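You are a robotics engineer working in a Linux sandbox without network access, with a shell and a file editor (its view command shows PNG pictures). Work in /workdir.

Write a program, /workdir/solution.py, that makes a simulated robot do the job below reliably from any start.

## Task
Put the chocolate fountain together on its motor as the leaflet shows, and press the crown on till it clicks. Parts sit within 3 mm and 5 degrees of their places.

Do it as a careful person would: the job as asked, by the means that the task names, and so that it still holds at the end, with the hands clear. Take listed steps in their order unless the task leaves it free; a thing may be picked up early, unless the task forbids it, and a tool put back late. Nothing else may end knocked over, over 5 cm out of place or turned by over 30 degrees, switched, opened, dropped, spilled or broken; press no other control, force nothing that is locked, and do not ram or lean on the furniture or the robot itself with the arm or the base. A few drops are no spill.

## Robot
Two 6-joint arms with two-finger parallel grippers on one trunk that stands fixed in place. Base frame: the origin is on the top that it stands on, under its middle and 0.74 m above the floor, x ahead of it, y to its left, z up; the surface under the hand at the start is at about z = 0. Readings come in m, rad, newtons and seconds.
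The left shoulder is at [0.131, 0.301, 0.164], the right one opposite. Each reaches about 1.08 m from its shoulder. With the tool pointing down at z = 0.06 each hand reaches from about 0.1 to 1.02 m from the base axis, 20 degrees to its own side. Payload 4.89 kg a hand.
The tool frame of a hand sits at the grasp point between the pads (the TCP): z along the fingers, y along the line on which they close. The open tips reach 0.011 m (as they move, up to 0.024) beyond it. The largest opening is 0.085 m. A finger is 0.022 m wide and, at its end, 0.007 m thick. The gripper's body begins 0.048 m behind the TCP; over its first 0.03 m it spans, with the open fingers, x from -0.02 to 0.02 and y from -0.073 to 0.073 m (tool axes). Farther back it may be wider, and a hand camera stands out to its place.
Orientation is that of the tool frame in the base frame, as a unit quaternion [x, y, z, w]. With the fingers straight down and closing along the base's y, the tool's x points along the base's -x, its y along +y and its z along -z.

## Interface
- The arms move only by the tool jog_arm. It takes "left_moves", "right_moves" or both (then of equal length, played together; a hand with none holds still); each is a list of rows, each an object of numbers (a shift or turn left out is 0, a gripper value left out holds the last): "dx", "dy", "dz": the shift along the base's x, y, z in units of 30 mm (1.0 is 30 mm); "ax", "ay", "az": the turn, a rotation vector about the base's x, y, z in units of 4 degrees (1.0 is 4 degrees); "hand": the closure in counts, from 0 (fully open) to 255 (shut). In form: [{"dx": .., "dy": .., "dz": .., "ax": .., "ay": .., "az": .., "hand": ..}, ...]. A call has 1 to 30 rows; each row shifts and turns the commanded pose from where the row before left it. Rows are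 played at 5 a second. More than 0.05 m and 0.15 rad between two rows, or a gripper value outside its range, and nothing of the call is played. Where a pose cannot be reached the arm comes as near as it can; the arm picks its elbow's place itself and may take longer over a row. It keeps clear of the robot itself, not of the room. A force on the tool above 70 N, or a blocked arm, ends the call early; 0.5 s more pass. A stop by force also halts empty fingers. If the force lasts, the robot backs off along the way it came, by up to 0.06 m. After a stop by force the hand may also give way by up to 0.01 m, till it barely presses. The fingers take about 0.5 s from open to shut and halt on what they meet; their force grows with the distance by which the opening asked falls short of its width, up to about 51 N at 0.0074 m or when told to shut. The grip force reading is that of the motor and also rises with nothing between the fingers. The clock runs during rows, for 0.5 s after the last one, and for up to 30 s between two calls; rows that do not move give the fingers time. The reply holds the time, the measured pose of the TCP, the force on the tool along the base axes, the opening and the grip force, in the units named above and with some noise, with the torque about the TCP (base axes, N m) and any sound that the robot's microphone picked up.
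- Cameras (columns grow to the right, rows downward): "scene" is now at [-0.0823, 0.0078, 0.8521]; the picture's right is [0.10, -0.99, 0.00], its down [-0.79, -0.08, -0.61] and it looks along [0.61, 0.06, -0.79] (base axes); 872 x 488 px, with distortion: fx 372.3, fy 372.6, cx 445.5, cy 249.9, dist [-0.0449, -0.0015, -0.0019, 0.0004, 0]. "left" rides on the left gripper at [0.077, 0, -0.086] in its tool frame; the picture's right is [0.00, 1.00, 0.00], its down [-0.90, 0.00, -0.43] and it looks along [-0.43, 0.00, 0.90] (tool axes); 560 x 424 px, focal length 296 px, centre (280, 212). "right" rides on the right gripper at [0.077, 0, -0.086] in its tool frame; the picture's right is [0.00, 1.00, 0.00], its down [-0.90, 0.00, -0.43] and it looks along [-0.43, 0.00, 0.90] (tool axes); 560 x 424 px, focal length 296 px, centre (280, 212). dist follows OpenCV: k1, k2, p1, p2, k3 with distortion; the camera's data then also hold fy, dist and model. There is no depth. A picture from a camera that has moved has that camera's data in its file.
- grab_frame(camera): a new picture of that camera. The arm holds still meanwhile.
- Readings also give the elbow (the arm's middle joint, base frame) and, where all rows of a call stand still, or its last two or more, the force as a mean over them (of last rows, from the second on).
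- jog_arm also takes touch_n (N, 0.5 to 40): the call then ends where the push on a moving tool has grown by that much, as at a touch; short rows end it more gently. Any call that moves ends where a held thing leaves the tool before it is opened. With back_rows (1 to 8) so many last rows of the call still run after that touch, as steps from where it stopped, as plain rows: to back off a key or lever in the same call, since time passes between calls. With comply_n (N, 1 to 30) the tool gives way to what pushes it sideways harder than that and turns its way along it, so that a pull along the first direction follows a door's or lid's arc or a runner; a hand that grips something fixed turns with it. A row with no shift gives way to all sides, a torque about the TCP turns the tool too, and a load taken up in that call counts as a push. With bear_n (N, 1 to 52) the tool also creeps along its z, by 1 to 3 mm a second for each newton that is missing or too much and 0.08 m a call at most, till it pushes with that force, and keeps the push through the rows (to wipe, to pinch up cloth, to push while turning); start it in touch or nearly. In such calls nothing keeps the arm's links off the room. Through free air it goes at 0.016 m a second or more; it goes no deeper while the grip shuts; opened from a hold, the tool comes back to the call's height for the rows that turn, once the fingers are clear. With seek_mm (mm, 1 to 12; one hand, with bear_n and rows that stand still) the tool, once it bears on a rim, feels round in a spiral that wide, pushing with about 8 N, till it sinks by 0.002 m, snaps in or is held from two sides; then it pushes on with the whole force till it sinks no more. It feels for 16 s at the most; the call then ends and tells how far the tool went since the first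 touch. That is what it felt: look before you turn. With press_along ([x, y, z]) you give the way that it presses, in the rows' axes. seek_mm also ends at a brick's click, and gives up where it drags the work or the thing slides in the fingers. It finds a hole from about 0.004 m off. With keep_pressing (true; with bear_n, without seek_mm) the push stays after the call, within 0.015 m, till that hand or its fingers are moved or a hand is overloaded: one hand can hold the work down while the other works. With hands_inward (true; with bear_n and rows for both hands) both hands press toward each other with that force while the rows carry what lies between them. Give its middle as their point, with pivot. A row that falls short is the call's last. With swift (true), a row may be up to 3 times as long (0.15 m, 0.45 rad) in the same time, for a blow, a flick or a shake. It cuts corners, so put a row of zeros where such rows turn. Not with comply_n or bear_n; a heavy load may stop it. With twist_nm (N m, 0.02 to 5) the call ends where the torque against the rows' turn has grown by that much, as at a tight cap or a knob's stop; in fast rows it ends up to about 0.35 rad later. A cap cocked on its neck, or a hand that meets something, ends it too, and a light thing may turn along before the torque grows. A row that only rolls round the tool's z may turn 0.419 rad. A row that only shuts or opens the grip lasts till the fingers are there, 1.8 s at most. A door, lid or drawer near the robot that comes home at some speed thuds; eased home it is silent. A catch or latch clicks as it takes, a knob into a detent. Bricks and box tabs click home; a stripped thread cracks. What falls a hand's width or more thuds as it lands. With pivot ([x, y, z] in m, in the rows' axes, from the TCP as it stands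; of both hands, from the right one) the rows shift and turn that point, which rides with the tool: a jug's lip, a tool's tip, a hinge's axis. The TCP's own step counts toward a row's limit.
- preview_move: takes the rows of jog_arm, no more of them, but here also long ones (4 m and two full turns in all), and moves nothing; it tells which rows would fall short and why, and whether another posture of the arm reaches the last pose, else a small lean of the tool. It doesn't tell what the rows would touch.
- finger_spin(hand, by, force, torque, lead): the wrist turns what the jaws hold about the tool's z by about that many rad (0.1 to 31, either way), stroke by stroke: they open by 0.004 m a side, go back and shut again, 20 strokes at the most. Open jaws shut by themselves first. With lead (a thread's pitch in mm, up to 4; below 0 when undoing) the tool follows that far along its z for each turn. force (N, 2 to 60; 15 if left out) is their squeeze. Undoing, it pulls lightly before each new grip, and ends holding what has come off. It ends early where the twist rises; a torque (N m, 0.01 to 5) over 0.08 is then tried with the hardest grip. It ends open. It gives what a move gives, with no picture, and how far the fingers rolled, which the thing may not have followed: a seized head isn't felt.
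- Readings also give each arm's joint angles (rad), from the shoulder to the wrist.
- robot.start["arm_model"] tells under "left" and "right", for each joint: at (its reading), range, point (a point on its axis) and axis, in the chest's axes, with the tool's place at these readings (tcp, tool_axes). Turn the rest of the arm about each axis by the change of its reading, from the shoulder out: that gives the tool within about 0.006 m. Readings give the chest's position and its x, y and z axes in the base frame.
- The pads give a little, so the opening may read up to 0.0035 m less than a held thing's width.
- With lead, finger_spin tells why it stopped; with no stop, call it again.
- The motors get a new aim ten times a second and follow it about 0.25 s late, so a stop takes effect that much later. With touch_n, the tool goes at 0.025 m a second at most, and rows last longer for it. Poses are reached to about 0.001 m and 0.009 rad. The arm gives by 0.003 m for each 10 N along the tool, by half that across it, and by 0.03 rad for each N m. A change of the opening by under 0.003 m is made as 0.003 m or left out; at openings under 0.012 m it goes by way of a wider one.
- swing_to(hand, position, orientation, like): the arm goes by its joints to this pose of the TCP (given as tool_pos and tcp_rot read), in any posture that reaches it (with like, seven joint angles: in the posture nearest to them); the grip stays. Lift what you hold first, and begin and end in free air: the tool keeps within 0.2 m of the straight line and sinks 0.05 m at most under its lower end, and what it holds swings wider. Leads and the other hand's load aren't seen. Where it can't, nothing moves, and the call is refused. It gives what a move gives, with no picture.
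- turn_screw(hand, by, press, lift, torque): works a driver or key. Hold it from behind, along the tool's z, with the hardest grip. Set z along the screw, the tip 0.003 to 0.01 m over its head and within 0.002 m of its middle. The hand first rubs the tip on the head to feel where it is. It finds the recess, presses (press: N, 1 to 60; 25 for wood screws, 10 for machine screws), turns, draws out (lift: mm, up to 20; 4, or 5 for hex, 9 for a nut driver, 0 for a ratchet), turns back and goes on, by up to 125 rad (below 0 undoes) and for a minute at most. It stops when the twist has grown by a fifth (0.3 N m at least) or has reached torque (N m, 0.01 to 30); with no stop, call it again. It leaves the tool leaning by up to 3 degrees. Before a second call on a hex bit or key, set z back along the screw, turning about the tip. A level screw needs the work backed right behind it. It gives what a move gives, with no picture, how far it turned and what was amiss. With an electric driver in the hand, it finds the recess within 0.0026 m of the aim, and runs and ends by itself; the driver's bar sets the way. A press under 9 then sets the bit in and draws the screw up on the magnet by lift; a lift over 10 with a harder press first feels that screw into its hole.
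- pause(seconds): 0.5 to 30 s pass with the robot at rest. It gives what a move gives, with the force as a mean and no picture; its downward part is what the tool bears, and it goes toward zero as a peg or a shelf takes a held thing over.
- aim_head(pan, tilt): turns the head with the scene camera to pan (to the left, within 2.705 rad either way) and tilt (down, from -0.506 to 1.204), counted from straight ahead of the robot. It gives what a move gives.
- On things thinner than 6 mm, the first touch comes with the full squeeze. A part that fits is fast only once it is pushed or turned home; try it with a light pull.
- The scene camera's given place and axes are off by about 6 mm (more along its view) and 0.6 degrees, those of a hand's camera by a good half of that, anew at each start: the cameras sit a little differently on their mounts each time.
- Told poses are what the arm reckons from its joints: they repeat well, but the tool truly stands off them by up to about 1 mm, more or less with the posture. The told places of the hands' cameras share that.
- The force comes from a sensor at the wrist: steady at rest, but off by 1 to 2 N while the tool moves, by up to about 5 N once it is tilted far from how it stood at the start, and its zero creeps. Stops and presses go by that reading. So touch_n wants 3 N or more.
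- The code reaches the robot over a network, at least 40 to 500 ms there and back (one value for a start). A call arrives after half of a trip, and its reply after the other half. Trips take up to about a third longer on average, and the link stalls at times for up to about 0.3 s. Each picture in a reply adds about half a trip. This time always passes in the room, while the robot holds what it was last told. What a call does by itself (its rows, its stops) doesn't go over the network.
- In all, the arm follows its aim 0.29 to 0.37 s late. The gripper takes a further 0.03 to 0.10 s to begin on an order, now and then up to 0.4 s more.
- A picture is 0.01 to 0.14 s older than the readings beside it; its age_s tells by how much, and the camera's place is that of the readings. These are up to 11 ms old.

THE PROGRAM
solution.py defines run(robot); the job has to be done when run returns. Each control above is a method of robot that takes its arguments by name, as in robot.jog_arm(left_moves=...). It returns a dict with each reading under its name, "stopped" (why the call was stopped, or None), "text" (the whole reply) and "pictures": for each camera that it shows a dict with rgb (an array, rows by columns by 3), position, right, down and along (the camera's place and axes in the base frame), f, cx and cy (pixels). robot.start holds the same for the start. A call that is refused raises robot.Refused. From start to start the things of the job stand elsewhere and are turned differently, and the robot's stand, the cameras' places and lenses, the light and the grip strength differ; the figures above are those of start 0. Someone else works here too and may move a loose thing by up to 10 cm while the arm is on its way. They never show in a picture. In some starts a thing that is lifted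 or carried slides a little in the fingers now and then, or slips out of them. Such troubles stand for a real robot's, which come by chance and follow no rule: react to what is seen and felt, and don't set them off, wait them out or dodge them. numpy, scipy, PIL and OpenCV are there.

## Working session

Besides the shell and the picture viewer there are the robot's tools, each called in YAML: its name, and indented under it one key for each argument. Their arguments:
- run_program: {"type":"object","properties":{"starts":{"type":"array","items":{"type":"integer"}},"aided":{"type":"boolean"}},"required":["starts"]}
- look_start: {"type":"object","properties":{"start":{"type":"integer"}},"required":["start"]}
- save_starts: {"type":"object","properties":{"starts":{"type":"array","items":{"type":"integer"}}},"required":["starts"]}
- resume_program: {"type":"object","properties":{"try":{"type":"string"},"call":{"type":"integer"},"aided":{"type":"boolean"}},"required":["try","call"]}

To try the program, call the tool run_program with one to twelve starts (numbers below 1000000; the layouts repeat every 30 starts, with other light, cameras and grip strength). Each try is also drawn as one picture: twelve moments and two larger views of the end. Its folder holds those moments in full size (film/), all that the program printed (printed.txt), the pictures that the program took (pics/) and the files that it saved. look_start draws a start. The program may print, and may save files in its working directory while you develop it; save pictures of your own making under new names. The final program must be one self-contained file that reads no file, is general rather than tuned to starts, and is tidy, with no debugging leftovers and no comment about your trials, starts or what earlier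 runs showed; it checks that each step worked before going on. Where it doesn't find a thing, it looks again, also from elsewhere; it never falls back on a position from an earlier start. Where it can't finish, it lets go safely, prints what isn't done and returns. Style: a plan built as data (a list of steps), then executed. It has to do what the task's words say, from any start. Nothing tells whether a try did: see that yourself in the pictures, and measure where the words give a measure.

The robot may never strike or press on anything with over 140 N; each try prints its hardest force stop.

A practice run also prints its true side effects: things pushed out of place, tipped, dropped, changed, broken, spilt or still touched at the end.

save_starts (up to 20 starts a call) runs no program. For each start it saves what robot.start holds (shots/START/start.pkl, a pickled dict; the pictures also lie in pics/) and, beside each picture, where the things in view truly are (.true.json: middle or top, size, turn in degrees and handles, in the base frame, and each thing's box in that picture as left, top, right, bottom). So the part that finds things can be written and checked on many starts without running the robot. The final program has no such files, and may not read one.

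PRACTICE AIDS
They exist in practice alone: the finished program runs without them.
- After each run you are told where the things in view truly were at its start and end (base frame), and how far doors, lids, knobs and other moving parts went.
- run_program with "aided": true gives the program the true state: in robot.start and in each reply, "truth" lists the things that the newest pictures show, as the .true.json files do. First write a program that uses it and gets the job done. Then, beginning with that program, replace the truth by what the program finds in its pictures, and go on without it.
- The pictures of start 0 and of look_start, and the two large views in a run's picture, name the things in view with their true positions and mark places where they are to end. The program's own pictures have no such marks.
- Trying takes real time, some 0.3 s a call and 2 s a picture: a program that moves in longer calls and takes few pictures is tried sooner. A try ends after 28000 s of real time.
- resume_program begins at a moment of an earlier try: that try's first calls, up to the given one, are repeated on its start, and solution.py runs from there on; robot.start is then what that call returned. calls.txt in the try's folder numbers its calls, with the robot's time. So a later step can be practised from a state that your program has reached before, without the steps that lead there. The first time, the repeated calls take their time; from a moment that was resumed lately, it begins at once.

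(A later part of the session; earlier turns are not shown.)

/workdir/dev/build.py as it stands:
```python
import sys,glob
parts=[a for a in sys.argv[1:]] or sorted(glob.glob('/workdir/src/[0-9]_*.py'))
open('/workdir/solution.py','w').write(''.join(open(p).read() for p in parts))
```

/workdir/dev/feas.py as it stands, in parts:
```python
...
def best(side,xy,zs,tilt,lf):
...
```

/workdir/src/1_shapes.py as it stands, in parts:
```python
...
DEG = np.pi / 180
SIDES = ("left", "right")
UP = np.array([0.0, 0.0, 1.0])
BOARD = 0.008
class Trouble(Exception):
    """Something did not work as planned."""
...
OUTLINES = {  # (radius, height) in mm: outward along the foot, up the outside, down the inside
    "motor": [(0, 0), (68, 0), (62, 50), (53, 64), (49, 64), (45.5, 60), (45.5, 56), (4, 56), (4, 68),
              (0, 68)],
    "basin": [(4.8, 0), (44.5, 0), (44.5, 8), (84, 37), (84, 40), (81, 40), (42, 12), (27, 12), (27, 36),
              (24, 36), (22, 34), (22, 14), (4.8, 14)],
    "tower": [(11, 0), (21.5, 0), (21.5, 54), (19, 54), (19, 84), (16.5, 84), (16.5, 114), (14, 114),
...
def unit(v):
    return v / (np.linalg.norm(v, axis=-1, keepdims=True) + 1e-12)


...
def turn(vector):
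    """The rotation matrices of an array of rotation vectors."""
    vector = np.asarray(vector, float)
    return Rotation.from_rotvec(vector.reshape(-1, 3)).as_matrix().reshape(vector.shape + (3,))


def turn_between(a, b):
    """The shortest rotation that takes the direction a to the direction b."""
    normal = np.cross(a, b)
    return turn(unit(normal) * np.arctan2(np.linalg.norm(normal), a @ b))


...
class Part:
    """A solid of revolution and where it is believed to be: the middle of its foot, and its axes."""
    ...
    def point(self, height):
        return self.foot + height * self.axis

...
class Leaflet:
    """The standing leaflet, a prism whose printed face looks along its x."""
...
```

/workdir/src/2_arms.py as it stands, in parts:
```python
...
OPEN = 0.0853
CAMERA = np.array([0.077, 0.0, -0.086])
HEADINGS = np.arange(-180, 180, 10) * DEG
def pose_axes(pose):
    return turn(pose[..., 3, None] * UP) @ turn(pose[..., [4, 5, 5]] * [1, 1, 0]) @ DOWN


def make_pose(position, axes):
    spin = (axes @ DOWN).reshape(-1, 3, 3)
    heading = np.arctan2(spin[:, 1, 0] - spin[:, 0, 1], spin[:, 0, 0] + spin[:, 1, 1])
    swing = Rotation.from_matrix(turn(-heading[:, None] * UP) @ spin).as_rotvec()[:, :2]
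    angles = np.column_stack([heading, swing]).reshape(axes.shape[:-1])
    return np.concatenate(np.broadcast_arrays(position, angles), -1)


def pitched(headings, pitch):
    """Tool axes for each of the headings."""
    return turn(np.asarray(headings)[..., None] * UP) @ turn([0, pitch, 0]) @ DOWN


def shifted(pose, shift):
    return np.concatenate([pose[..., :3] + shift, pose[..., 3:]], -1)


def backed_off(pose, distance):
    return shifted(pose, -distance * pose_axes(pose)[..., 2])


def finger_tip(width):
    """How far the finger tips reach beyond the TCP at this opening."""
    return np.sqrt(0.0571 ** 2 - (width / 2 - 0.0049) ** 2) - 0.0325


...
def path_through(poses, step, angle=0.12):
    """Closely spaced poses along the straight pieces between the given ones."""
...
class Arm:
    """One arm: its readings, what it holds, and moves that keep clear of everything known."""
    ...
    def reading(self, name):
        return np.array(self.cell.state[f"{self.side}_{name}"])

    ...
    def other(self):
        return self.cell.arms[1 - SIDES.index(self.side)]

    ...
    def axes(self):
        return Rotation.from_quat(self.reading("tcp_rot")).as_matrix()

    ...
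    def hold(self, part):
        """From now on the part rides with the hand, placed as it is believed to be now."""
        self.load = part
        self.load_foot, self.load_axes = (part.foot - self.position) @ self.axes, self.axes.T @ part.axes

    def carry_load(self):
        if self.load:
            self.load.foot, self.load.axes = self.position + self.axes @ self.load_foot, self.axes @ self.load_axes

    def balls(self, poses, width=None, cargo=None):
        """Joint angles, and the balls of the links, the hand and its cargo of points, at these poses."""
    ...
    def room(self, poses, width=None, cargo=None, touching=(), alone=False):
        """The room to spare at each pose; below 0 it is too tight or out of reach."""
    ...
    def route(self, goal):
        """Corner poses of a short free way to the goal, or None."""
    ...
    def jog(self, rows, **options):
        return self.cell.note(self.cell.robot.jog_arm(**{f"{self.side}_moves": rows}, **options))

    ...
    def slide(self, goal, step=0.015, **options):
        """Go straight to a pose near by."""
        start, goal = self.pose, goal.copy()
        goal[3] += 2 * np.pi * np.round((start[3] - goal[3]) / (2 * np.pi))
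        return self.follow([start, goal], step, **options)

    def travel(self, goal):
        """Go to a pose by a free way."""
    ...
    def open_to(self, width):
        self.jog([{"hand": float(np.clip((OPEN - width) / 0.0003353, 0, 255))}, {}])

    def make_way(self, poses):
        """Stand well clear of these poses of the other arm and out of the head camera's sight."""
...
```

```bash
cd /workdir && cat > dev/job_aided.py <<'E'
import pickle
np.set_printoptions(precision=4,suppress=True,linewidth=170)
TN={'motor':'fountain motor','basin':'fountain basin','tower':'fountain tower','auger':'fountain auger','large tier':'large fountain tier','medium tier':'medium fountain tier','small tier':'small fountain tier','crown':'fountain crown','stand':'auger stand'}
GR={'basin':(.026,.054,(0,-15,15),.056,.05,.03),'tower':(.132,.028,(-25,-15,0,-40),.070,.06,.03),'auger':(.165,.012,(-30,-45,30,45),.070,.175,.06),
'large tier':(.038,.048,(60,),.106,.16,.03),'medium tier':(.038,.043,(60,),.136,.13,.03),'small tier':(.038,.038,(60,),.166,.10,.03),'crown':(.022,.048,(0,20,-20),.208,.055,.03)}
class Cell:
    def __init__(s,robot):
        s.robot=robot; s.state=robot.start; s.arms=[Arm(s,x) for x in SIDES]; s.parts={n:Part(n) for n in OUTLINES}; s.leaflet=Leaflet(); s.T={}; s.log=[]; s.note(robot.start)
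        for c in ('scene','left','right'): s.keep('start',c,robot.start['pictures'][c])
    def things(s): return [p for p in [*s.parts.values(),s.leaflet] if p.foot is not None]
    def note(s,rep):
        if 'left_tool_pos' in rep: s.state=rep
        if rep.get('heard'): print('   heard',rep['heard'],rep.get('time_s'))
        if rep.get('stopped') and 'as was asked' not in rep['stopped']: print('   STOP',rep['time_s'],rep['stopped'][:110])
        for t in rep.get('truth',[]) or []:
            s.T[t['name']]=t
            if 'leaf' in t['name']: s.leaflet.foot=np.array(t['centre'])*[1,1,0]; s.leaflet.axes=turn(UP*(t['yaw']-90)*DEG)
            for n,p in s.parts.items():
                if TN[n]==t['name'] and all(a.load is not p for a in s.arms):
                    f=np.array(t['centre'])-UP*p.height/2
                    if p.foot is not None and np.linalg.norm(f-p.foot)>0.01: print('   MOVED',n,p.foot,f,t['tilt'],'t',rep.get('time_s'),[np.linalg.norm(a.position-p.foot).round(2) for a in s.arms])
                    p.foot=f; p.axes=np.eye(3)
        for a in s.arms: a.carry_load()
        return rep
    def keep(s,tag,c,p):
        p=dict(p); p['rgb']=cv2.imencode('.png',p['rgb'])[1]
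        s.log.append(dict(tag=tag,cam=c,pic=p,state={k:v for k,v in s.state.items() if k not in('pictures','text','truth')},T=dict(s.T),load=[a.load and (a.load.name,a.load.foot,a.load.axes) for a in s.arms]))
    def pic(s,c,tag):
        rep=s.note(s.robot.grab_frame(camera=c)); s.keep(tag,c,rep['pictures'][c])
def view(arm,target,dist,heading):
    R=np.concatenate([pitched(HEADINGS,p*DEG) for p in (0,-20,25)])
    P=make_pose(target-R@(CAMERA+dist*np.array([-0.237,0,0.972])),R)
    m=20*arm.room(P).clip(None,0.015)+0.2*np.cos(P[:,3]-heading)-0.1*np.abs(P[:,5])
    for i in np.argsort(-m)[:3]:
        if arm.room(P[i])>0 and arm.route(P[i]) is not None: arm.travel(P[i]); return True
def choose(c,part,seat,stack):
    zg,w,pitches,_,rise,lift=GR[part.name]; best=None
    for arm in c.arms:
        for rank,pitch in enumerate(pitches):
            rel=pitched(HEADINGS,pitch*DEG)
            def poses(foot,axes):
                R=axes@rel; return make_pose(foot+axes[:,2]*zg-R[...,2]*(finger_tip(w)-0.008),R)
            take,put=poses(part.foot,part.axes),poses(seat,np.eye(3))
            a=arm.room(np.array([take,backed_off(take,.035),backed_off(take,.07),shifted(take,UP*lift)]),w+.02,touching=[part],alone=True).min(0)
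            b=arm.room(np.array([put,backed_off(put,.07),shifted(put,UP*rise),backed_off(shifted(put,UP*rise),.07)]),w+.02,touching=[part,*stack],alone=True).min(0)
            qa,qb=arm.balls(take)[0][:,5],arm.balls(put)[0][:,5]
            m=a.clip(None,.025)[:,None]+b.clip(None,.025)+3*np.minimum(a[:,None],b).clip(None,.008)-.002*np.abs(qa[:,None]-qb)-.001*np.abs(qa)[:,None]-.003*rank+.01*part.foot[1]*(1 if arm.side=='left' else -1)
            i,j=np.unravel_index(m.argmax(),m.shape)
            if best is None or m[i,j]>best[0]: best=(m[i,j],arm,take[i],put[j],a[i],b[j])
    return best
def run(robot):
    c=Cell(robot)
    try: job(c)
    finally: pickle.dump(c.log,open('log.pkl','wb'))
def job(c):
    robot=c.robot
    if c.leaflet.foot is None: c.note(robot.aim_head(pan=-0.4,tilt=1.15)); c.pic('scene','start2')
    for a in c.arms: a.make_way([np.array([0.5,0,0.3,0,0,0])])
    c.pic('scene','survey')
    for a,sg in zip(c.arms,(1,-1)):
        a.other.make_way([np.array([0.5,0,0.3,0,0,0])])
        for h in (0,-sg*1.4):
            if view(a,np.array([0.5,sg*0.2,0]),0.5,h): c.pic(a.side,'survey')
        for h in (-sg*1.8,0,sg*1.8):
            if view(a,c.parts['motor'].point(.04),0.3,h): c.pic(a.side,'survey')
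    stack=[c.parts['motor']]
    for n in GR:
        for attempt in range(3):
            try:
                if place(c,c.parts[n],stack): break
            except Trouble as e:
                print('  TROUBLE',e)
            for a in c.arms:
                if a.load:
                    print('  lost at',a.load.foot,'width',a.width); c.note(robot.pause(seconds=2)); a.load=None; c.pic(a.side,n+' lost'); a.open_to(OPEN); a.slide(shifted(a.pose,UP*0.05)); c.pic('scene',n+' lost')
                    t=c.T[TN[n]]; print('  LANDED',n,t['centre'],t['tilt'])
                    if t['tilt']>10:
                        for h in (0,1.5,-1.5):
                            if view(a,np.array(t['centre']),0.3,h): c.pic(a.side,n+' fallen')
                        return
        stack.append(c.parts[n])
    print('END',c.state['time_s'],[(n,c.T[TN[n]]['foot_top_z'][0],c.T[TN[n]]['tilt']) for n in GR])
def place(c,part,stack):
    n=part.name; zg,w,pitches,zs,rise,lift=GR[n]
    def seat(): return np.array([*stack[min(len(stack)-1,2)].foot[:2],BOARD+zs])
    for _ in range(3):
        m,arm,take,put,ra,rb=choose(c,part,seat(),stack); f0=part.foot.copy()
        print(n,arm.side,'take',np.round(take[3:]/DEG),'put',np.round(put[3]/DEG),'room',round(ra,3),round(rb,3),'t',c.state['time_s'])
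        arm.other.make_way([take,backed_off(take,.07),put,shifted(put,UP*rise)])
        arm.open_to(w+.025); arm.travel(backed_off(take,.07)); c.pic(arm.side,n+' pre'); c.pic('scene',n+' pre')
        if np.linalg.norm(part.foot-f0)>0.005: continue
        arm.slide(take,touch_n=10); c.pic(arm.side,n+' at')
        if np.linalg.norm(part.foot-f0)<0.005: break
        arm.slide(backed_off(take,.07))
    arm.jog([{'hand':255},{}]); w0=arm.width; arm.hold(part); arm.load_foot[1]-=(arm.load_foot+zg*arm.load_axes[:,2])[1]; arm.carry_load()
    def tell(tag):
        c.pic(arm.side,n+' '+tag); t=c.T[TN[n]]; d=np.array(t['centre'])-part.point(part.height/2)
        if np.linalg.norm(d)>0.002 or t['tilt']>2: print('   ',tag,'off mm',(d*1e3).round(1),'tilt',t['tilt'],'w',arm.width)
        if arm.width<w0-0.008: raise Trouble('gone')
        if np.linalg.norm(d)>0.0015: part.foot=part.foot+d; arm.hold(part)
    st=arm.slide(shifted(arm.pose,UP*lift),0.01)
    if st: raise Trouble(st)
    tell('up')
    def aim(dz,off=0):
        R=pose_axes(put); R=turn_between(R@arm.load_axes[:,2],UP)@R
        return make_pose(seat()+UP*dz+off-R@arm.load_foot,R)
    if 'tier' in n:
        arm.travel(backed_off(aim(rise-.03),.1)); tell('look')
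    arm.travel(aim(rise)); tell('over'); c.pic('scene',n+' over')
    def lower(dz,step,off=0):
        st=arm.slide(aim(dz,off),step,touch_n=4)
        if st and 'as was asked' not in st: raise Trouble(st)
        return st
    def settle(dz,off=0):
        for k in range(4):
            g=aim(dz,off)
            if np.linalg.norm((g-arm.pose)[:2])<0.0004: break
            arm.slide(g)
    def feel():
        arm.jog([{},{},{}]); return arm.reading('mean force'),arm.reading('moment')
    if 'tier' in n:
        edge={'large tier':.030,'medium tier':.030,'small tier':.036}[n]
        lower(edge+.006,.005); settle(edge+.004); tell('step'); off=np.zeros(3)
        for k in range(6):
            f0,m0=feel(); st=arm.slide(shifted(arm.pose,UP*(seat()[2]+edge-.004-part.foot[2])),.0006,touch_n=3)
            if not st: break
            f1,m1=feel(); F=f1-f0; M=m1-m0-np.cross(part.point(.017)-arm.position,F); r=np.array([-M[1],M[0],0])/max(F[2],1)
            print('    caught dz',round((part.foot-seat())[2]*1e3,1),'xy',((part.foot-seat())[:2]*1e3).round(1),'F',F.round(1),'r',(r[:2]*1e3).round(0),'m0',m0)
            arm.slide(shifted(arm.pose,UP*.004)); off=(part.foot-seat())*[1,1,0]+unit(r)*.0008; settle(edge+.003,off); tell('step')
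        st=arm.slide(shifted(arm.pose,UP*(seat()[2]-.002-part.foot[2])),.002,touch_n=5)
    else:
        settle(rise); st=lower(.012,.004) or lower(-.003,.0015)
    print('    down dz',round((part.foot-seat())[2]*1e3,1),'xy',((part.foot-seat())[:2]*1e3).round(1),bool(st)); tell('down')
    arm.load=None; arm.open_to(w+.02); arm.slide(backed_off(arm.pose,.07)); c.pic(arm.side,n+' after')
    t=c.T[TN[n]]; print('    seat',((part.foot-seat())*1e3).round(0),t['tilt'])
    return True
E
python dev/build.py src/1_shapes.py src/2_arms.py dev/job_aided.py && python - <<'E'
import sys,time; sys.path.insert(0,'/workdir'); 
import solution as S, pickle, json, numpy as np
class R: pass
for s in range(0,30):
    r=R(); r.start=pickle.load(open(f'/workdir/shots/{s}/start.pkl','rb')); r.start['truth']=[t for ss in (s,s+30) if ss<40 for c in ('scene','left','right') for t in json.load(open(f'/workdir/shots/{ss}/pics/000_{c}.true.json'))['things']]
    c=S.Cell(r); stack=[c.parts['motor']]; out=[]; t=time.time()
    for n in S.GR:
        if c.parts[n].foot is None: continue
        seat=np.array([*stack[0].foot[:2],S.BOARD+S.GR[n][3]])
        m,arm,take,put,ra,rb=S.choose(c,c.parts[n],seat,stack); out.append(f"{arm.side[0]}{take[5]/S.DEG:.0f}:{ra*1e3:.0f}/{rb*1e3:.0f}")
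        c.parts[n].foot=seat; stack.append(c.parts[n])
    print(s,out,[round(float(a.room(a.pose))*1e3) for a in c.arms],round(time.time()-t,1))
E
```

```text
0 ['r0:47/71', 'l-25:66/64', 'r-30:26/72', 'l60:55/49', 'l60:52/49', 'l60:40/48', 'l0:71/73'] [73, 34] 0.3
1 ['l0:46/73', 'r-25:24/24', 'l-45:28/56', 'l60:55/33', 'l60:41/44', 'l60:30/32', 'l0:71/73'] [73, 20] 0.3
2 ['r0:26/47', 'r-25:27/58', 'r-30:25/38', 'l60:55/47', 'l60:30/46', 'l60:35/46', 'l0:71/73'] [73, 39] 0.3
3 ['r0:34/34', 'l-25:61/73', 'r-30:31/34', 'l60:55/46', 'l60:55/46', 'l60:28/45', 'l0:36/73'] [73, 34] 0.2
4 ['r0:36/47', 'l-25:31/73', 'r-30:28/59', 'l60:27/34', 'l60:37/43', 'l60:45/43', 'l0:65/73'] [73, 46] 0.2
5 ['r0:34/29', 'r-25:28/44', 'r-30:27/45', 'l60:25/35', 'l60:44/35', 'l60:37/34', 'l0:71/60'] [73, 41] 0.2
6 ['l-15:27/64', 'l-25:41/73', 'r-45:27/61', 'l60:35/34', 'l60:26/35', 'l60:27/36', 'l0:28/71'] [27, 49] 0.2
7 ['l0:56/65', 'l-25:32/73', 'l-30:64/71', 'l60:55/28', 'l60:55/28', 'l60:32/27', 'l0:28/73'] [73, 0] 0.2
8 ['r-15:26/61', 'l-25:46/73', 'l-30:33/73', 'l60:55/39', 'l60:49/38', 'l60:46/38', 'l0:50/73'] [70, 32] 0.2
9 ['r0:51/73', 'r-25:32/69', 'r-30:46/68', 'l60:43/26', 'l60:25/28', 'l60:25/29', 'l0:21/73'] [25, 73] 0.2
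10 ['l0:61/73', 'r-25:25/54', 'l-30:42/65', 'l60:55/50', 'l60:31/50', 'l60:55/50', 'l0:71/73'] [73, 27] 0.2
11 ['r0:48/73', 'r-25:27/73', 'r-30:30/73', 'l60:55/28', 'l60:55/27', 'l60:31/26', 'l0:51/73'] [73, 63] 0.2
12 ['l0:51/73', 'l-25:57/73', 'l-30:22/73', 'l60:26/33', 'l60:30/37', 'l60:40/37', 'l0:66/64'] [73, 20] 0.2
13 ['r0:26/36', 'l-25:73/72', 'r-30:25/36', 'l60:37/45', 'l60:29/44', 'l60:50/44', 'l0:67/73'] [73, 33] 0.2
14 ['l0:35/73', 'l-25:32/73', 'l-45:23/59', 'l60:55/41', 'l60:27/40', 'l60:46/40', 'l0:48/73'] [45, 33] 0.2
15 ['l0:48/73', 'l-25:73/73', 'l-45:54/73', 'l60:30/31', 'l60:37/31', 'l60:34/31', 'l0:71/32'] [73, 20] 0.2
16 ['l0:59/73', 'l-25:57/71', 'l-30:57/70', 'l60:55/50', 'l60:35/50', 'l60:55/50', 'l0:71/73'] [73, 27] 0.2
17 ['l0:59/73', 'l-25:38/68', 'l-30:57/67', 'l60:28/52', 'l60:55/47', 'l60:55/46', 'l0:67/73'] [73, 7] 0.2
18 ['l0:59/73', 'l-25:73/63', 'l-30:57/62', 'l60:55/36', 'l60:55/36', 'l60:26/35', 'l0:23/73'] [73, 16] 0.2
19 ['l0:34/73', 'l-25:68/73', 'l-30:44/73', 'l60:42/32', 'l60:33/32', 'l60:19/27', 'l0:71/73'] [73, 3] 0.2
20 ['r0:52/73', 'r-25:67/73', 'r-30:54/73', 'l60:20/23', 'r60:4/26', 'l60:3/24', 'l20:-5/73'] [-12, 73] 0.2
21 ['r0:51/73', 'r-25:28/73', 'r-30:32/73', 'l60:52/34', 'l60:36/34', 'l60:50/33', 'l0:50/73'] [50, 73] 0.2
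22 ['l0:46/73', 'r-25:41/49', 'l-30:40/73', 'l60:47/34', 'l60:37/33', 'l60:33/33', 'l0:70/73'] [73, 39] 0.2
23 ['r0:31/50', 'r-25:25/54', 'r-30:26/54', 'l60:49/45', 'l60:50/44', 'l60:31/44', 'l0:71/73'] [73, 37] 0.2
24 ['r-15:26/42', 'r-25:24/49', 'r-45:12/49', 'l60:30/26', 'l60:29/26', 'r60:26/28', 'l0:71/21'] [73, 24] 0.2
25 ['r0:52/73', 'r-25:57/72', 'r-30:31/73', 'l60:44/48', 'l60:55/48', 'l60:55/47', 'l0:40/73'] [73, 72] 0.2
26 ['r0:65/72', 'l-25:38/54', 'r-30:73/63', 'l60:25/30', 'l60:55/30', 'r60:16/34', 'r0:34/73'] [73, 73] 0.2
27 ['r0:40/73', 'r-25:45/73', 'r-30:51/73', 'l60:49/52', 'l60:32/52', 'l60:43/52', 'l0:71/73'] [73, 73] 0.2
28 ['l0:69/73', 'l-25:49/73', 'l-30:64/73', 'l60:42/48', 'l60:32/47', 'l60:26/47', 'l0:71/73'] [73, 6] 0.2
29 ['r-15:37/31', 'r-25:40/63', 'r-30:31/66', 'l60:49/26', 'l60:50/26', 'l60:29/26', 'l0:49/73'] [73, 56] 0.2
```

run_program:
  starts: [1,2,3,4,5,6]
  aided: true

```text
start 1: the program ran to its end; ended at 266 s after 176 calls; force stops 0; side effects: none; picture: runs/011_start1/film.png
truly, at the start (base frame, m): fountain motor middle [0.493, -0.041, 0.042], turned 91.0 degrees; fountain basin middle [0.481, -0.291, 0.028], turned 91.0 degrees; fountain tower middle [0.651, -0.214, 0.083], turned 117.0 degrees; fountain auger middle [0.622, -0.4, 0.097], turned 91.0 degrees; large fountain tier middle [0.49, 0.361, 0.026], turned -82.0 degrees; medium fountain tier middle [0.662, -0.002, 0.026], turned -57.0 degrees; small fountain tier middle [0.42, 0.097, 0.026], turned -137.0 degrees; fountain crown middle [0.695, 0.199, 0.022], turned -83.0 degrees; grey prep board middle [0.533, -0.041, 0.004], turned 91.0 degrees; auger stand middle [0.622, -0.4, 0.026], turned 91.0 degrees; fountain leaflet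 middle [0.213, -0.161, 0.133], turned 92.0 degrees
truly, at the end (base frame, m): fountain motor middle [0.493, -0.041, 0.042], turned 91.0 degrees; fountain basin middle [0.494, -0.04, 0.084], turned 111.0 degrees; fountain tower middle [0.494, -0.04, 0.153], turned 136.0 degrees; fountain auger middle [0.495, -0.04, 0.163], turned 100.0 degrees; large fountain tier middle [0.494, -0.04, 0.133], turned -133.0 degrees; medium fountain tier middle [0.494, -0.041, 0.163], turned -66.0 degrees; small fountain tier middle [0.494, -0.04, 0.191], turned -157.0 degrees; fountain crown middle [0.494, -0.04, 0.231], turned -113.0 degrees; grey prep board middle [0.533, -0.041, 0.004], turned 91.0 degrees; fountain leaflet middle [0.213, -0.161, 0.133], turned 92.0 degrees
basin left take [-50.   0.   0.] put -30.0 room 0.046 0.073 t 41.3
    down dz 0.0 xy [-0.2  0.8] True
    seat [1. 1. 0.] 0
tower right take [-60.   0. -25.] put -40.0 room 0.024 0.024 t 72.7
    down dz 0.3 xy [0.4 0.5] True
    seat [ 0.  0. -0.] 0
auger left take [-50.   0. -45.] put -40.0 room 0.028 0.055 t 100.4
    down dz -0.3 xy [ 1.2 -0.8] True
    seat [ 1.  0. -0.] 0
large tier left take [80.  0. 60.] put 30.0 room 0.055 0.032 t 139.9
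    down dz 0.9 xy [0.3 0.4] True
    seat [0. 0. 1.] 0
medium tier left take [50.  0. 60.] put 40.0 room 0.041 0.044 t 177.4
    down dz 1.1 xy [0.2 0.1] True
    seat [0. 0. 1.] 0
small tier left take [50.  0. 60.] put 30.0 room 0.029 0.031 t 208.3
    down dz -1.1 xy [-0.3  0.1] False
    seat [ 0.  0. -1.] 0
crown left take [-10.   0.   0.] put -40.0 room 0.071 0.073 t 241.3
    down dz 1.3 xy [-0.2 -0.3] True
    seat [0. 0. 1.] 0
END 266.2 [('basin', 0.064, 0), ('tower', 0.078, 0), ('auger', 0.078, 0), ('large tier', 0.115, 0), ('medium tier', 0.145, 0), ('small tier', 0.173, 0), ('crown', 0.217, 0)]

start 2: the program ran to its end; ended at 376 s after 204 calls; force stops 0; side effects: none; picture: runs/011_start2/film.png
truly, at the start (base frame, m): fountain motor middle [0.543, 0.039, 0.042], turned 14.0 degrees; fountain basin middle [0.472, -0.215, 0.028], turned 89.0 degrees; fountain tower middle [0.674, -0.077, 0.083], turned -79.0 degrees; fountain auger middle [0.61, -0.328, 0.097], turned 89.0 degrees; large fountain tier middle [0.478, 0.401, 0.026], turned -136.0 degrees; medium fountain tier middle [0.656, 0.253, 0.026], turned 162.0 degrees; small fountain tier middle [0.376, 0.241, 0.026], turned -81.0 degrees; fountain crown middle [0.701, 0.389, 0.022], turned 134.0 degrees; grey prep board middle [0.532, 0.034, 0.004], turned 89.0 degrees; auger stand middle [0.61, -0.328, 0.026], turned 89.0 degrees; fountain leaflet middle [0.219, -0.095, 0.133], turned 89.0 degrees
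truly, at the end (base frame, m): fountain motor middle [0.544, 0.039, 0.042], turned 14.0 degrees; fountain basin middle [0.544, 0.039, 0.084], turned 110.0 degrees; fountain tower middle [0.544, 0.04, 0.153], turned -69.0 degrees; fountain auger middle [0.544, 0.041, 0.163], turned 122.0 degrees; large fountain tier middle [0.544, 0.04, 0.133], turned 174.0 degrees; medium fountain tier middle [0.544, 0.04, 0.163], turned 162.0 degrees; small fountain tier middle [0.544, 0.04, 0.191], turned -109.0 degrees; fountain crown middle [0.543, 0.04, 0.231], turned 104.0 degrees; fountain leaflet middle [0.219, -0.095, 0.133], turned 89.0 degrees; grey prep board middle [0.532, 0.034, 0.004], turned 89.0 degrees; auger stand middle [0.61, -0.328, 0.026], turned 89.0 degrees
basin right take [10.  0.  0.] put 30.0 room 0.026 0.047 t 53.0
   STOP 71.8 stopped in row 4 (right hand): the held thing left the tool; the commanded pose is now the measured one
  TROUBLE the right arm was stopped: stopped in row 4 (right hand): the held thing left the tool; the commanded pose is now the measured one
  lost at [ 0.4992 -0.138   0.0724] width 0.0
   MOVED basin [ 0.499  -0.1381  0.0722] [ 0.476 -0.208  0.008] 0 t None [np.float64(0.98), np.float64(0.04)]
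  LANDED basin [0.476, -0.208, 0.028] 0
basin right take [10.  0.  0.] put 30.0 room 0.028 0.047 t 79.5
    down dz 0.3 xy [0.7 0. ] True
    seat [1. 0. 0.] 0
tower right take [ 20.   0. -25.] put 30.0 room 0.027 0.058 t 115.0
    down dz -0.1 xy [-0.4  1.3] True
    seat [ 0.  1. -0.] 0
auger right take [-70.  -0. -30.] put -40.0 room 0.025 0.037 t 151.2
    down dz -0.1 xy [0.5 0.2] True
    seat [ 0.  1. -0.] 0
large tier left take [90.  0. 60.] put 40.0 room 0.055 0.046 t 193.4
    down dz 1.2 xy [-0.1  0.8] True
    seat [0. 0. 1.] 0
medium tier left take [40. -0. 60.] put 40.0 room 0.03 0.046 t 247.6
    down dz 1.0 xy [-0.3  0.1] True
    seat [0. 0. 1.] 0
small tier left take [70.  0. 60.] put 40.0 room 0.035 0.046 t 295.2
    down dz -0.6 xy [-0.2 -0.4] True
    seat [ 0.  0. -1.] 0
crown left take [10.  0.  0.] put -20.0 room 0.071 0.073 t 338.0
    down dz 1.1 xy [-0.2  0.2] True
    seat [-1.  0.  1.] 0
END 375.5 [('basin', 0.064, 0), ('tower', 0.078, 0), ('auger', 0.078, 0), ('large tier', 0.115, 0), ('medium tier', 0.145, 0), ('small tier', 0.173, 0), ('crown', 0.217, 0)]

start 3: the program ran to its end; ended at 308 s after 196 calls; force stops 0; side effects: none; picture: runs/011_start3/film.png
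truly, at the start (base frame, m): fountain motor middle [0.477, -0.022, 0.042], turned 147.0 degrees; fountain basin middle [0.47, -0.241, 0.028], turned -4.0 degrees; fountain tower middle [0.635, 0.05, 0.083], turned 147.0 degrees; fountain auger middle [0.625, -0.36, 0.097], turned 90.0 degrees; large fountain tier middle [0.617, 0.421, 0.026], turned -179.0 degrees; medium fountain tier middle [0.659, 0.187, 0.026], turned -154.0 degrees; small fountain tier middle [0.458, 0.254, 0.026], turned 118.0 degrees; fountain crown middle [0.475, 0.372, 0.022], turned 150.0 degrees; grey prep board middle [0.54, 0.0, 0.004], turned 90.0 degrees; auger stand middle [0.625, -0.36, 0.026], turned 90.0 degrees; fountain leaflet middle [0.242, -0.27, 0.133], turned 90.0 degrees
truly, at the end (base frame, m): fountain motor middle [0.477, -0.022, 0.042], turned 147.0 degrees; fountain basin middle [0.477, -0.022, 0.084], turned 16.0 degrees; fountain tower middle [0.476, -0.022, 0.153], turned 137.0 degrees; fountain auger middle [0.476, -0.022, 0.163], turned 130.0 degrees; large fountain tier middle [0.476, -0.022, 0.133], turned 131.0 degrees; medium fountain tier middle [0.476, -0.022, 0.163], turned -179.0 degrees; small fountain tier middle [0.476, -0.022, 0.191], turned 128.0 degrees; fountain crown middle [0.476, -0.022, 0.231], turned 100.0 degrees; fountain leaflet middle [0.242, -0.27, 0.133], turned 90.0 degrees; grey prep board middle [0.54, 0.0, 0.004], turned 90.0 degrees
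basin right take [10.  0.  0.] put 30.0 room 0.034 0.034 t 47.1
    down dz 0.2 xy [-0.5 -0.2] True
    seat [-1.  0.  0.] 0
tower left take [-20.  -0. -25.] put -30.0 room 0.062 0.073 t 76.9
    down dz 0.2 xy [-0.3 -0. ] True
    seat [-1.  0. -0.] 0
auger right take [-30.  -0. -30.] put 10.0 room 0.031 0.034 t 112.2
    down dz -0.1 xy [ 1.  -0.1] True
    seat [ 0.  0. -0.] 0
large tier left take [80.  0. 60.] put 30.0 room 0.055 0.047 t 149.6
    down dz 1.4 xy [ 0.2 -0.6] True
    seat [0. 0. 1.] 0
medium tier left take [50.  0. 60.] put 30.0 room 0.055 0.046 t 192.1
   STOP 205.4 stopped in row 4 (left hand): the held thing left the tool; the commanded pose is now the measured one
  TROUBLE the left arm was stopped: stopped in row 4 (left hand): the held thing left the tool; the commanded pose is now the measured one
  lost at [0.625  0.1352 0.1182] width 0.0
   MOVED medium tier [0.6249 0.1351 0.118 ] [0.648 0.165 0.008] 0 t None [np.float64(0.05), np.float64(0.55)]
  LANDED medium tier [0.648, 0.165, 0.026] 0
medium tier left take [50.  0. 60.] put 30.0 room 0.055 0.046 t 211.7
    down dz 1.1 xy [ 0.5 -0.3] True
    seat [0. 0. 1.] 0
small tier left take [20.  0. 60.] put 30.0 room 0.028 0.046 t 245.8
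    down dz -0.9 xy [-0.2 -0.6] False
    seat [ 0.  0. -1.] 0
crown left take [10.  0.  0.] put -40.0 room 0.036 0.073 t 281.3
    down dz 1.2 xy [ 0.3 -0.1] True
    seat [0. 0. 1.] 0
END 307.5 [('basin', 0.064, 0), ('tower', 0.078, 0), ('auger', 0.078, 0), ('large tier', 0.115, 0), ('medium tier', 0.145, 0), ('small tier', 0.173, 0), ('crown', 0.217, 0)]

start 4: the program ran to its end; ended at 275 s after 182 calls; force stops 0; side effects: none; picture: runs/011_start4/film.png
truly, at the start (base frame, m): fountain motor middle [0.575, 0.028, 0.042], turned 86.0 degrees; fountain basin middle [0.481, -0.21, 0.028], turned 89.0 degrees; fountain tower middle [0.701, 0.077, 0.083], turned -51.0 degrees; fountain auger middle [0.62, -0.321, 0.097], turned 89.0 degrees; large fountain tier middle [0.483, 0.37, 0.026], turned 89.0 degrees; medium fountain tier middle [0.643, 0.248, 0.026], turned -68.0 degrees; small fountain tier middle [0.421, 0.188, 0.026], turned 114.0 degrees; fountain crown middle [0.584, 0.384, 0.022], turned 3.0 degrees; grey prep board middle [0.539, 0.039, 0.004], turned 89.0 degrees; auger stand middle [0.62, -0.321, 0.026], turned 89.0 degrees; fountain leaflet middle [0.229, -0.117, 0.133], turned 90.0 degrees
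truly, at the end (base frame, m): fountain motor middle [0.575, 0.028, 0.042], turned 86.0 degrees; fountain basin middle [0.575, 0.029, 0.084], turned 110.0 degrees; fountain tower middle [0.574, 0.029, 0.153], turned -61.0 degrees; fountain auger middle [0.574, 0.029, 0.163], turned 119.0 degrees; large fountain tier middle [0.574, 0.028, 0.133], turned 39.0 degrees; medium fountain tier middle [0.574, 0.028, 0.163], turned -88.0 degrees; small fountain tier middle [0.574, 0.029, 0.191], turned 95.0 degrees; fountain crown middle [0.574, 0.029, 0.231], turned -37.0 degrees; fountain leaflet middle [0.229, -0.117, 0.133], turned 90.0 degrees; grey prep board middle [0.539, 0.039, 0.004], turned 89.0 degrees; auger stand middle [0.62, -0.321, 0.026], turned 89.0 degrees
basin right take [10.  0.  0.] put 30.0 room 0.036 0.047 t 42.5
    down dz 0.4 xy [0.4 0.5] True
    seat [0. 1. 0.] 0
tower left take [-20.  -0. -25.] put -30.0 room 0.031 0.073 t 68.5
    down dz 0.2 xy [-0.7 -0.7] True
    seat [-1.  0. -0.] 0
auger right take [-30.  -0. -30.] put 0.0 room 0.028 0.059 t 100.8
    down dz -0.1 xy [0.2 0.5] True
    seat [ 0.  0. -0.] 0
large tier left take [110.   0.  60.] put 60.0 room 0.027 0.034 t 138.6
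    down dz 1.2 xy [ 0.2 -0.7] True
    seat [ 0. -1.  1.] 0
medium tier left take [60. -0. 60.] put 40.0 room 0.041 0.025 t 181.7
    down dz 0.8 xy [ 0.1 -0.5] True
    seat [ 0. -1.  1.] 0
small tier left take [70.  0. 60.] put 50.0 room 0.045 0.043 t 214.8
    down dz -1.2 xy [0.  0.1] False
    seat [ 0.  0. -1.] 0
crown left take [10.  0.  0.] put -30.0 room 0.065 0.073 t 247.1
    down dz 0.6 xy [ 0.6 -0.3] True
    seat [0. 0. 1.] 0
END 274.9 [('basin', 0.064, 0), ('tower', 0.078, 0), ('auger', 0.078, 0), ('large tier', 0.115, 0), ('medium tier', 0.145, 0), ('small tier', 0.173, 0), ('crown', 0.217, 0)]

start 5: the program ran to its end; ended at 296 s after 179 calls; force stops 0; side effects: none; picture: runs/011_start5/film.png
truly, at the start (base frame, m): fountain motor middle [0.608, -0.003, 0.042], turned 160.0 degrees; fountain basin middle [0.473, -0.199, 0.028], turned 89.0 degrees; fountain tower middle [0.64, -0.138, 0.083], turned -111.0 degrees; fountain auger middle [0.611, -0.312, 0.097], turned 89.0 degrees; large fountain tier middle [0.455, 0.463, 0.026], turned 108.0 degrees; medium fountain tier middle [0.64, 0.23, 0.026], turned -46.0 degrees; small fountain tier middle [0.389, 0.18, 0.026], turned 94.0 degrees; fountain crown middle [0.626, 0.451, 0.022], turned 57.0 degrees; grey prep board middle [0.534, 0.049, 0.004], turned 89.0 degrees; auger stand middle [0.611, -0.312, 0.026], turned 89.0 degrees; fountain leaflet middle [0.21, -0.133, 0.133], turned 95.0 degrees
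truly, at the end (base frame, m): fountain motor middle [0.608, -0.003, 0.042], turned 160.0 degrees; fountain basin middle [0.608, -0.003, 0.084], turned 99.0 degrees; fountain tower middle [0.608, -0.004, 0.153], turned -101.0 degrees; fountain auger middle [0.608, -0.005, 0.163], turned 118.0 degrees; large fountain tier middle [0.608, -0.004, 0.133], turned 38.0 degrees; medium fountain tier middle [0.608, -0.005, 0.163], turned -66.0 degrees; small fountain tier middle [0.608, -0.003, 0.191], turned 75.0 degrees; fountain crown middle [0.608, -0.004, 0.231], turned 16.0 degrees; fountain leaflet middle [0.21, -0.133, 0.133], turned 95.0 degrees; grey prep board middle [0.534, 0.049, 0.004], turned 89.0 degrees; auger stand middle [0.611, -0.312, 0.026], turned 89.0 degrees
basin right take [10.  0.  0.] put 20.0 room 0.034 0.029 t 49.7
    down dz -0.0 xy [0.  0.1] True
    seat [0. 0. 0.] 0
tower right take [ 10.   0. -25.] put 20.0 room 0.028 0.044 t 80.0
    down dz 0.0 xy [ 0.6 -0.2] True
    seat [ 0. -1. -0.] 0
auger right take [-30.  -0. -30.] put 0.0 room 0.027 0.045 t 110.0
    down dz -0.1 xy [ 0.4 -0.2] True
    seat [ 0. -1. -0.] 0
large tier left take [120.  -0.  60.] put 50.0 room 0.025 0.035 t 145.9
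    down dz 1.0 xy [ 0. -0.] True
    seat [0. 0. 1.] 0
medium tier left take [70.  0. 60.] put 50.0 room 0.044 0.034 t 194.2
    down dz 1.3 xy [ 0.1 -0.6] True
    seat [ 0. -1.  1.] 0
small tier left take [70.  0. 60.] put 50.0 room 0.037 0.034 t 230.7
    down dz -1.1 xy [1.1 0.9] False
    seat [ 0.  1. -1.] 0
crown left take [20.  0.  0.] put -20.0 room 0.071 0.06 t 267.3
    down dz 1.4 xy [ 0.6 -0.7] True
    seat [0. 0. 1.] 0
END 295.9 [('basin', 0.064, 0), ('tower', 0.078, 0), ('auger', 0.078, 0), ('large tier', 0.115, 0), ('medium tier', 0.145, 0), ('small tier', 0.173, 0), ('crown', 0.217, 0)]

start 6: the program ran to its end; ended at 345 s after 183 calls; force stops 1, the hardest at 74 N; side effects: none; picture: runs/011_start6/film.png
truly, at the start (base frame, m): fountain motor middle [0.585, 0.057, 0.042], turned 80.0 degrees; fountain basin middle [0.476, -0.316, 0.028], turned 13.0 degrees; fountain tower middle [0.705, -0.001, 0.083], turned 113.0 degrees; fountain auger middle [0.625, -0.31, 0.097], turned 90.0 degrees; large fountain tier middle [0.447, 0.461, 0.026], turned 81.0 degrees; medium fountain tier middle [0.501, 0.241, 0.026], turned 92.0 degrees; small fountain tier middle [0.379, 0.189, 0.026], turned 22.0 degrees; fountain crown middle [0.588, 0.384, 0.022], turned 75.0 degrees; grey prep board middle [0.54, 0.05, 0.004], turned 90.0 degrees; auger stand middle [0.625, -0.31, 0.026], turned 90.0 degrees; fountain leaflet middle [0.198, -0.032, 0.133], turned 90.0 degrees
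truly, at the end (base frame, m): fountain motor middle [0.585, 0.057, 0.042], turned 80.0 degrees; fountain basin middle [0.585, 0.057, 0.084], turned 43.0 degrees; fountain tower middle [0.585, 0.057, 0.153], turned 113.0 degrees; fountain auger middle [0.586, 0.056, 0.163], turned 122.0 degrees; large fountain tier middle [0.585, 0.056, 0.133], turned 21.0 degrees; medium fountain tier middle [0.585, 0.057, 0.163], turned 61.0 degrees; small fountain tier middle [0.585, 0.057, 0.191], turned 3.0 degrees; fountain crown middle [0.527, 0.238, 0.022], turned 11.0 degrees; grey prep board middle [0.54, 0.05, 0.004], turned 90.0 degrees; fountain leaflet middle [0.198, -0.032, 0.133], turned 90.0 degrees
basin left take [-50.  -0. -15.] put -20.0 room 0.027 0.064 t 53.2
    down dz 0.0 xy [-0.2 -0.3] True
    seat [0. 0. 0.] 0
tower left take [-20.  -0. -25.] put -20.0 room 0.041 0.073 t 94.6
    down dz 0.2 xy [-0.8  0.4] True
    seat [ 0.  0. -0.] 0
auger right take [-40.  -0. -45.] put -10.0 room 0.027 0.061 t 128.4
    down dz 0.2 xy [ 0.6 -0.5] True
    seat [ 1. -1. -0.] 0
large tier left take [110.   0.  60.] put 50.0 room 0.035 0.034 t 166.3
    down dz 1.0 xy [-0.7 -0.1] True
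    seat [-1.  0.  1.] 0
medium tier left take [80.  0. 60.] put 50.0 room 0.026 0.035 t 216.7
    down dz 1.0 xy [-0.1 -0.4] True
    seat [0. 0. 1.] 0
small tier left take [70.  0. 60.] put 50.0 room 0.027 0.036 t 258.1
    down dz -1.0 xy [0. 0.] False
    seat [ 0.  0. -1.] 0
crown left take [10.  0.  0.] put -20.0 room 0.028 0.071 t 300.9
   STOP 324.4 stopped in row 14 (left hand): the force on the tool passed its limit at 74 N (the readings are from after the
  TROUBLE the left arm was stopped: stopped in row 14 (left hand): the force on the tool passed its limit at 74 N (the readings are from after the stop) (hand on the other arm); the commanded pose is now the measured one
  lost at [0.5832 0.0663 0.265 ] width 0.0477
   MOVED crown [0.583 0.069 0.264] [0.527 0.238 0.008] 180 t 328.7 [np.float64(0.04), np.float64(0.09)]
  LANDED crown [0.527, 0.238, 0.022] 180
```

```bash
cd /workdir && cat > dev/ld.py <<'E'
import pickle,cv2,numpy as np
def load(path):
    L=pickle.load(open(path,'rb'))
    return L
def pic(e):
    p=dict(e['pic']); p['rgb']=cv2.imdecode(p['rgb'],cv2.IMREAD_COLOR); return p
E
python - <<'E'
import sys; sys.path[:0]=['/workdir','/workdir/dev']
from ld import *
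import solution as S
L=load('runs/011_start6/log.pkl')
for e in L[-12:]:
    s=e['state']; print(e['tag'],e['cam'],s['time_s'],s['left_tool_pos'],s['right_tool_pos'],s['right_tcp_rot'],s['left_joint angles'],s['right_joint angles'])
ims=[pic(e)['rgb'] for e in L if e['cam']=='scene' and 'crown' in e['tag']]
cv2.imwrite('pics/a.png',np.vstack(ims)[...,::-1])
E
tail -12 runs/011_start6/calls.txt
```

```text
small tier step left 288.3 [0.5939, 0.0676, 0.2593] [0.5253, 0.067, 0.3039] [0.078, 0.919, -0.033, 0.384] [0.084, 0.555, 0.0, 1.206, 0.988, 0.78, 0.623] [0.824, 0.305, 0.0, 1.642, 2.452, 2.21, 0.822]
small tier down left 297.5 [0.5935, 0.0674, 0.2185] [0.5253, 0.067, 0.3039] [0.078, 0.919, -0.033, 0.384] [0.086, 0.579, 0.0, 1.274, 1.079, 0.78, 0.623] [0.824, 0.305, 0.0, 1.642, 2.452, 2.21, 0.822]
small tier after left 300.9 [0.6318, 0.1144, 0.2524] [0.5253, 0.067, 0.3039] [0.078, 0.919, -0.033, 0.384] [0.014, 0.634, 0.0, 1.089, 0.901, 0.831, 0.555] [0.824, 0.305, 0.0, 1.642, 2.452, 2.21, 0.822]
crown pre left 312.8 [0.5884, 0.3834, 0.1141] [0.5253, 0.067, 0.3039] [0.078, 0.919, -0.033, 0.384] [-0.185, 0.215, 0.0, 1.96, 2.173, 1.574, -0.007] [0.824, 0.304, 0.0, 1.642, 2.452, 2.21, 0.822]
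crown pre scene 312.8 [0.5884, 0.3834, 0.1141] [0.5253, 0.067, 0.3039] [0.078, 0.919, -0.033, 0.384] [-0.185, 0.215, 0.0, 1.96, 2.173, 1.574, -0.007] [0.824, 0.304, 0.0, 1.642, 2.452, 2.21, 0.822]
crown at left 317.0 [0.588, 0.3841, 0.0428] [0.5253, 0.067, 0.3039] [0.078, 0.919, -0.033, 0.384] [-0.187, 0.332, 0.0, 2.042, 2.379, 1.574, -0.017] [0.824, 0.305, 0.0, 1.642, 2.452, 2.21, 0.822]
crown up left 320.2 [0.5874, 0.384, 0.0726] [0.5253, 0.067, 0.3039] [0.077, 0.919, -0.033, 0.384] [-0.187, 0.276, 0.0, 2.016, 2.299, 1.574, -0.017] [0.824, 0.305, 0.0, 1.642, 2.452, 2.21, 0.822]
crown lost left 327.1 [0.5824, 0.0724, 0.2989] [0.5246, 0.0558, 0.3287] [0.086, 0.915, 0.048, 0.392] [0.318, 0.23, 0.0, 1.464, 1.775, 1.433, -0.119] [0.775, 0.22, 0.0, 1.73, 2.608, 2.087, 0.782]
crown lost scene 330.3 [0.5811, 0.0729, 0.3509] [0.5244, 0.0566, 0.327] [0.085, 0.915, 0.042, 0.392] [0.321, 0.22, 0.0, 1.342, 1.642, 1.442, -0.105] [0.78, 0.225, 0.0, 1.723, 2.597, 2.096, 0.785]
crown fallen left 333.1 [0.5336, 0.2381, 0.2277] [0.5244, 0.0566, 0.3271] [0.085, 0.915, 0.042, 0.392] [0.099, 0.037, 0.0, 1.843, 1.881, 1.573, 0.098] [0.778, 0.225, 0.0, 1.724, 2.597, 2.096, 0.785]
crown fallen left 337.8 [0.5245, 0.2428, 0.2279] [0.5245, 0.0562, 0.3271] [0.085, 0.915, 0.042, 0.392] [0.093, 0.014, 0.0, 1.864, 1.874, 1.573, 2.014] [0.778, 0.225, 0.0, 1.724, 2.597, 2.096, 0.784]
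crown fallen left 344.9 [0.5277, 0.2316, 0.2269] [0.5245, 0.0562, 0.3271] [0.085, 0.915, 0.042, 0.392] [0.117, 0.033, 0.0, 1.848, 1.878, 1.578, -1.45] [0.778, 0.225, 0.0, 1.724, 2.597, 2.096, 0.784]
172 324.4 s jog_arm
173 327.1 s pause
174 327.2 s grab_frame
175 328.7 s jog_arm
176 330.3 s jog_arm
177 330.4 s grab_frame
178 333.1 s jog_arm
179 333.2 s grab_frame
180 337.8 s jog_arm
181 337.9 s grab_frame
182 344.9 s jog_arm
183 345.1 s grab_frame
```

View /workdir/pics/a.png

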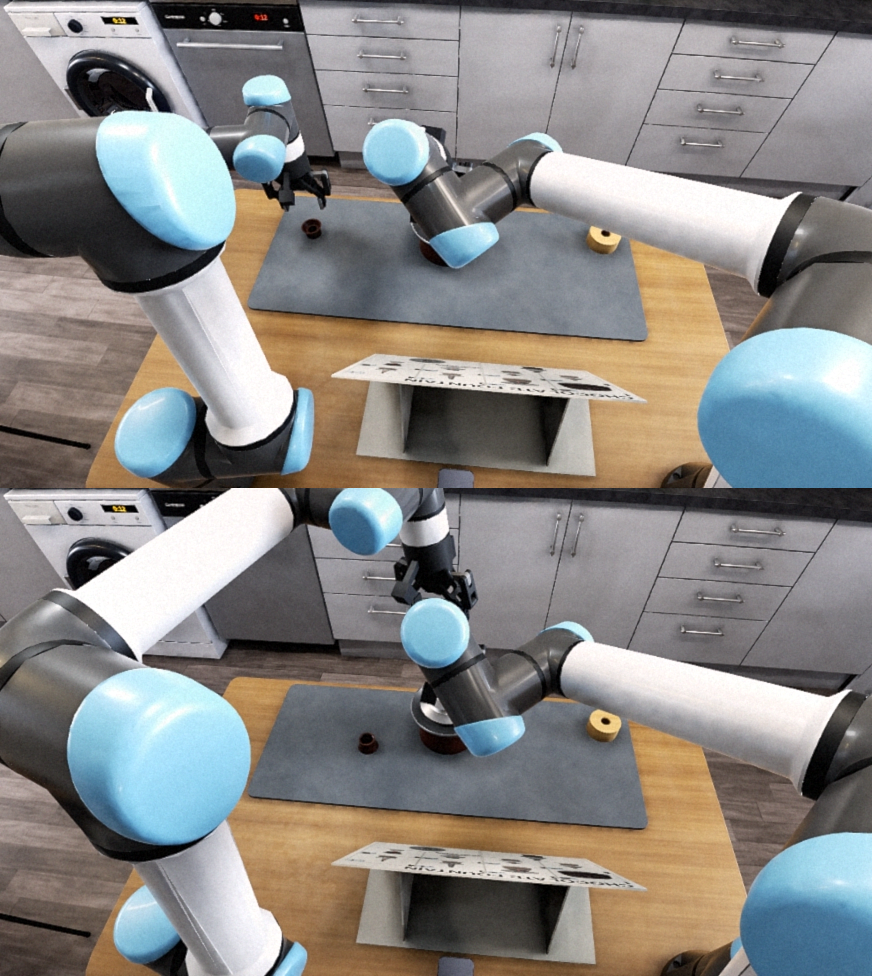

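```bash
cd /workdir && cat > dev/t1.py <<'E'
import sys,time; sys.path[:0]=['/workdir','/workdir/dev']
from ld import *
import solution as S
from solution import *
L=load('runs/011_start6/log.pkl')
e=[e for e in L if e['tag']=='auger after'][0]
class R: pass
r=R(); r.start=dict(e['state'],truth=list(e['T'].values()),pictures={c:pic(e) for c in('scene','left','right')})
c=Cell(r); a=c.arms[1]
print(a.pose,a.room(a.pose),c.arms[0].pose)
for g in [(0.42,-0.68,0.33),(0.55,-0.55,0.45),(0.7,-0.45,0.45)]:
    g=np.array([*g,0,0,0]); t=time.time(); print(a.room(g),a.route(g),time.time()-t)
    p=path_through([a.pose,g],0.05); print(a.room(p)); print(a.balls(p)[0][::3])
E
python dev/t1.py
```

```text
[ 0.5252  0.0668  0.3041 -0.1693 -0.0008 -0.7917] 0.04954892084827231 [ 0.2995  0.6797  0.5786  0.     -0.004  -0.002 ]
0.014567456685779447 None 1.9030909538269043
[ 0.0495  0.0519  0.073   0.073   0.0678  0.0521  0.033   0.0121 -0.0089 -0.0266 -0.0344 -0.0289 -0.0194 -0.0135 -0.0074  0.0046  0.0146]
[[ 0.8234  0.3037  1.6426  2.4509  2.2097  0.8226]
 [ 0.5965  0.0006  1.9218  2.4298  1.9848  0.6253]
 [ 0.2532 -0.2715  2.0784  2.2746  1.7389  0.3189]
 [-0.194  -0.4386  2.1019  2.0074  1.5305 -0.1129]
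 [-0.6047 -0.4149  2.0083  1.7616  1.4659 -0.5536]
 [-0.8711 -0.2384  1.835   1.6289  1.5333 -0.8599]]
-0.025660360794756608 None 1.7820606231689453
[ 0.0495  0.0531  0.073   0.073   0.0607  0.043   0.0245  0.0061 -0.0108 -0.0243 -0.0326 -0.0343 -0.0307 -0.0257]
[[ 0.8234  0.3037  1.6426  2.4509  2.2097  0.8226]
 [ 0.5515  0.0171  1.8123  2.3254  1.9401  0.5872]
 [ 0.1957 -0.1691  1.8193  2.0608  1.6885  0.2623]
 [-0.1707 -0.1901  1.6724  1.7242  1.5425 -0.1151]
 [-0.4549 -0.049   1.3977  1.4038  1.5448 -0.4411]]
-0.03150472554279505 [[ 0.5252  0.0668  0.3041 -0.1693 -0.0008 -0.7917]
 [ 0.7    -0.45    0.45    0.      0.      0.    ]] 0.01942729949951172
[ 0.0495  0.0457  0.0688  0.0715  0.0583  0.0424  0.027   0.0126 -0.0004 -0.0115 -0.0204 -0.0271 -0.0315]
[[ 0.8234  0.3037  1.6426  2.4509  2.2097  0.8226]
 [ 0.5301  0.1029  1.7066  2.3     1.9201  0.5689]
 [ 0.2128  0.0357  1.6002  2.0158  1.6844  0.2756]
 [-0.06    0.1282  1.326   1.652   1.5675 -0.0174]
 [-0.2575  0.3808  0.8427  1.2234  1.5708 -0.2575]]
```

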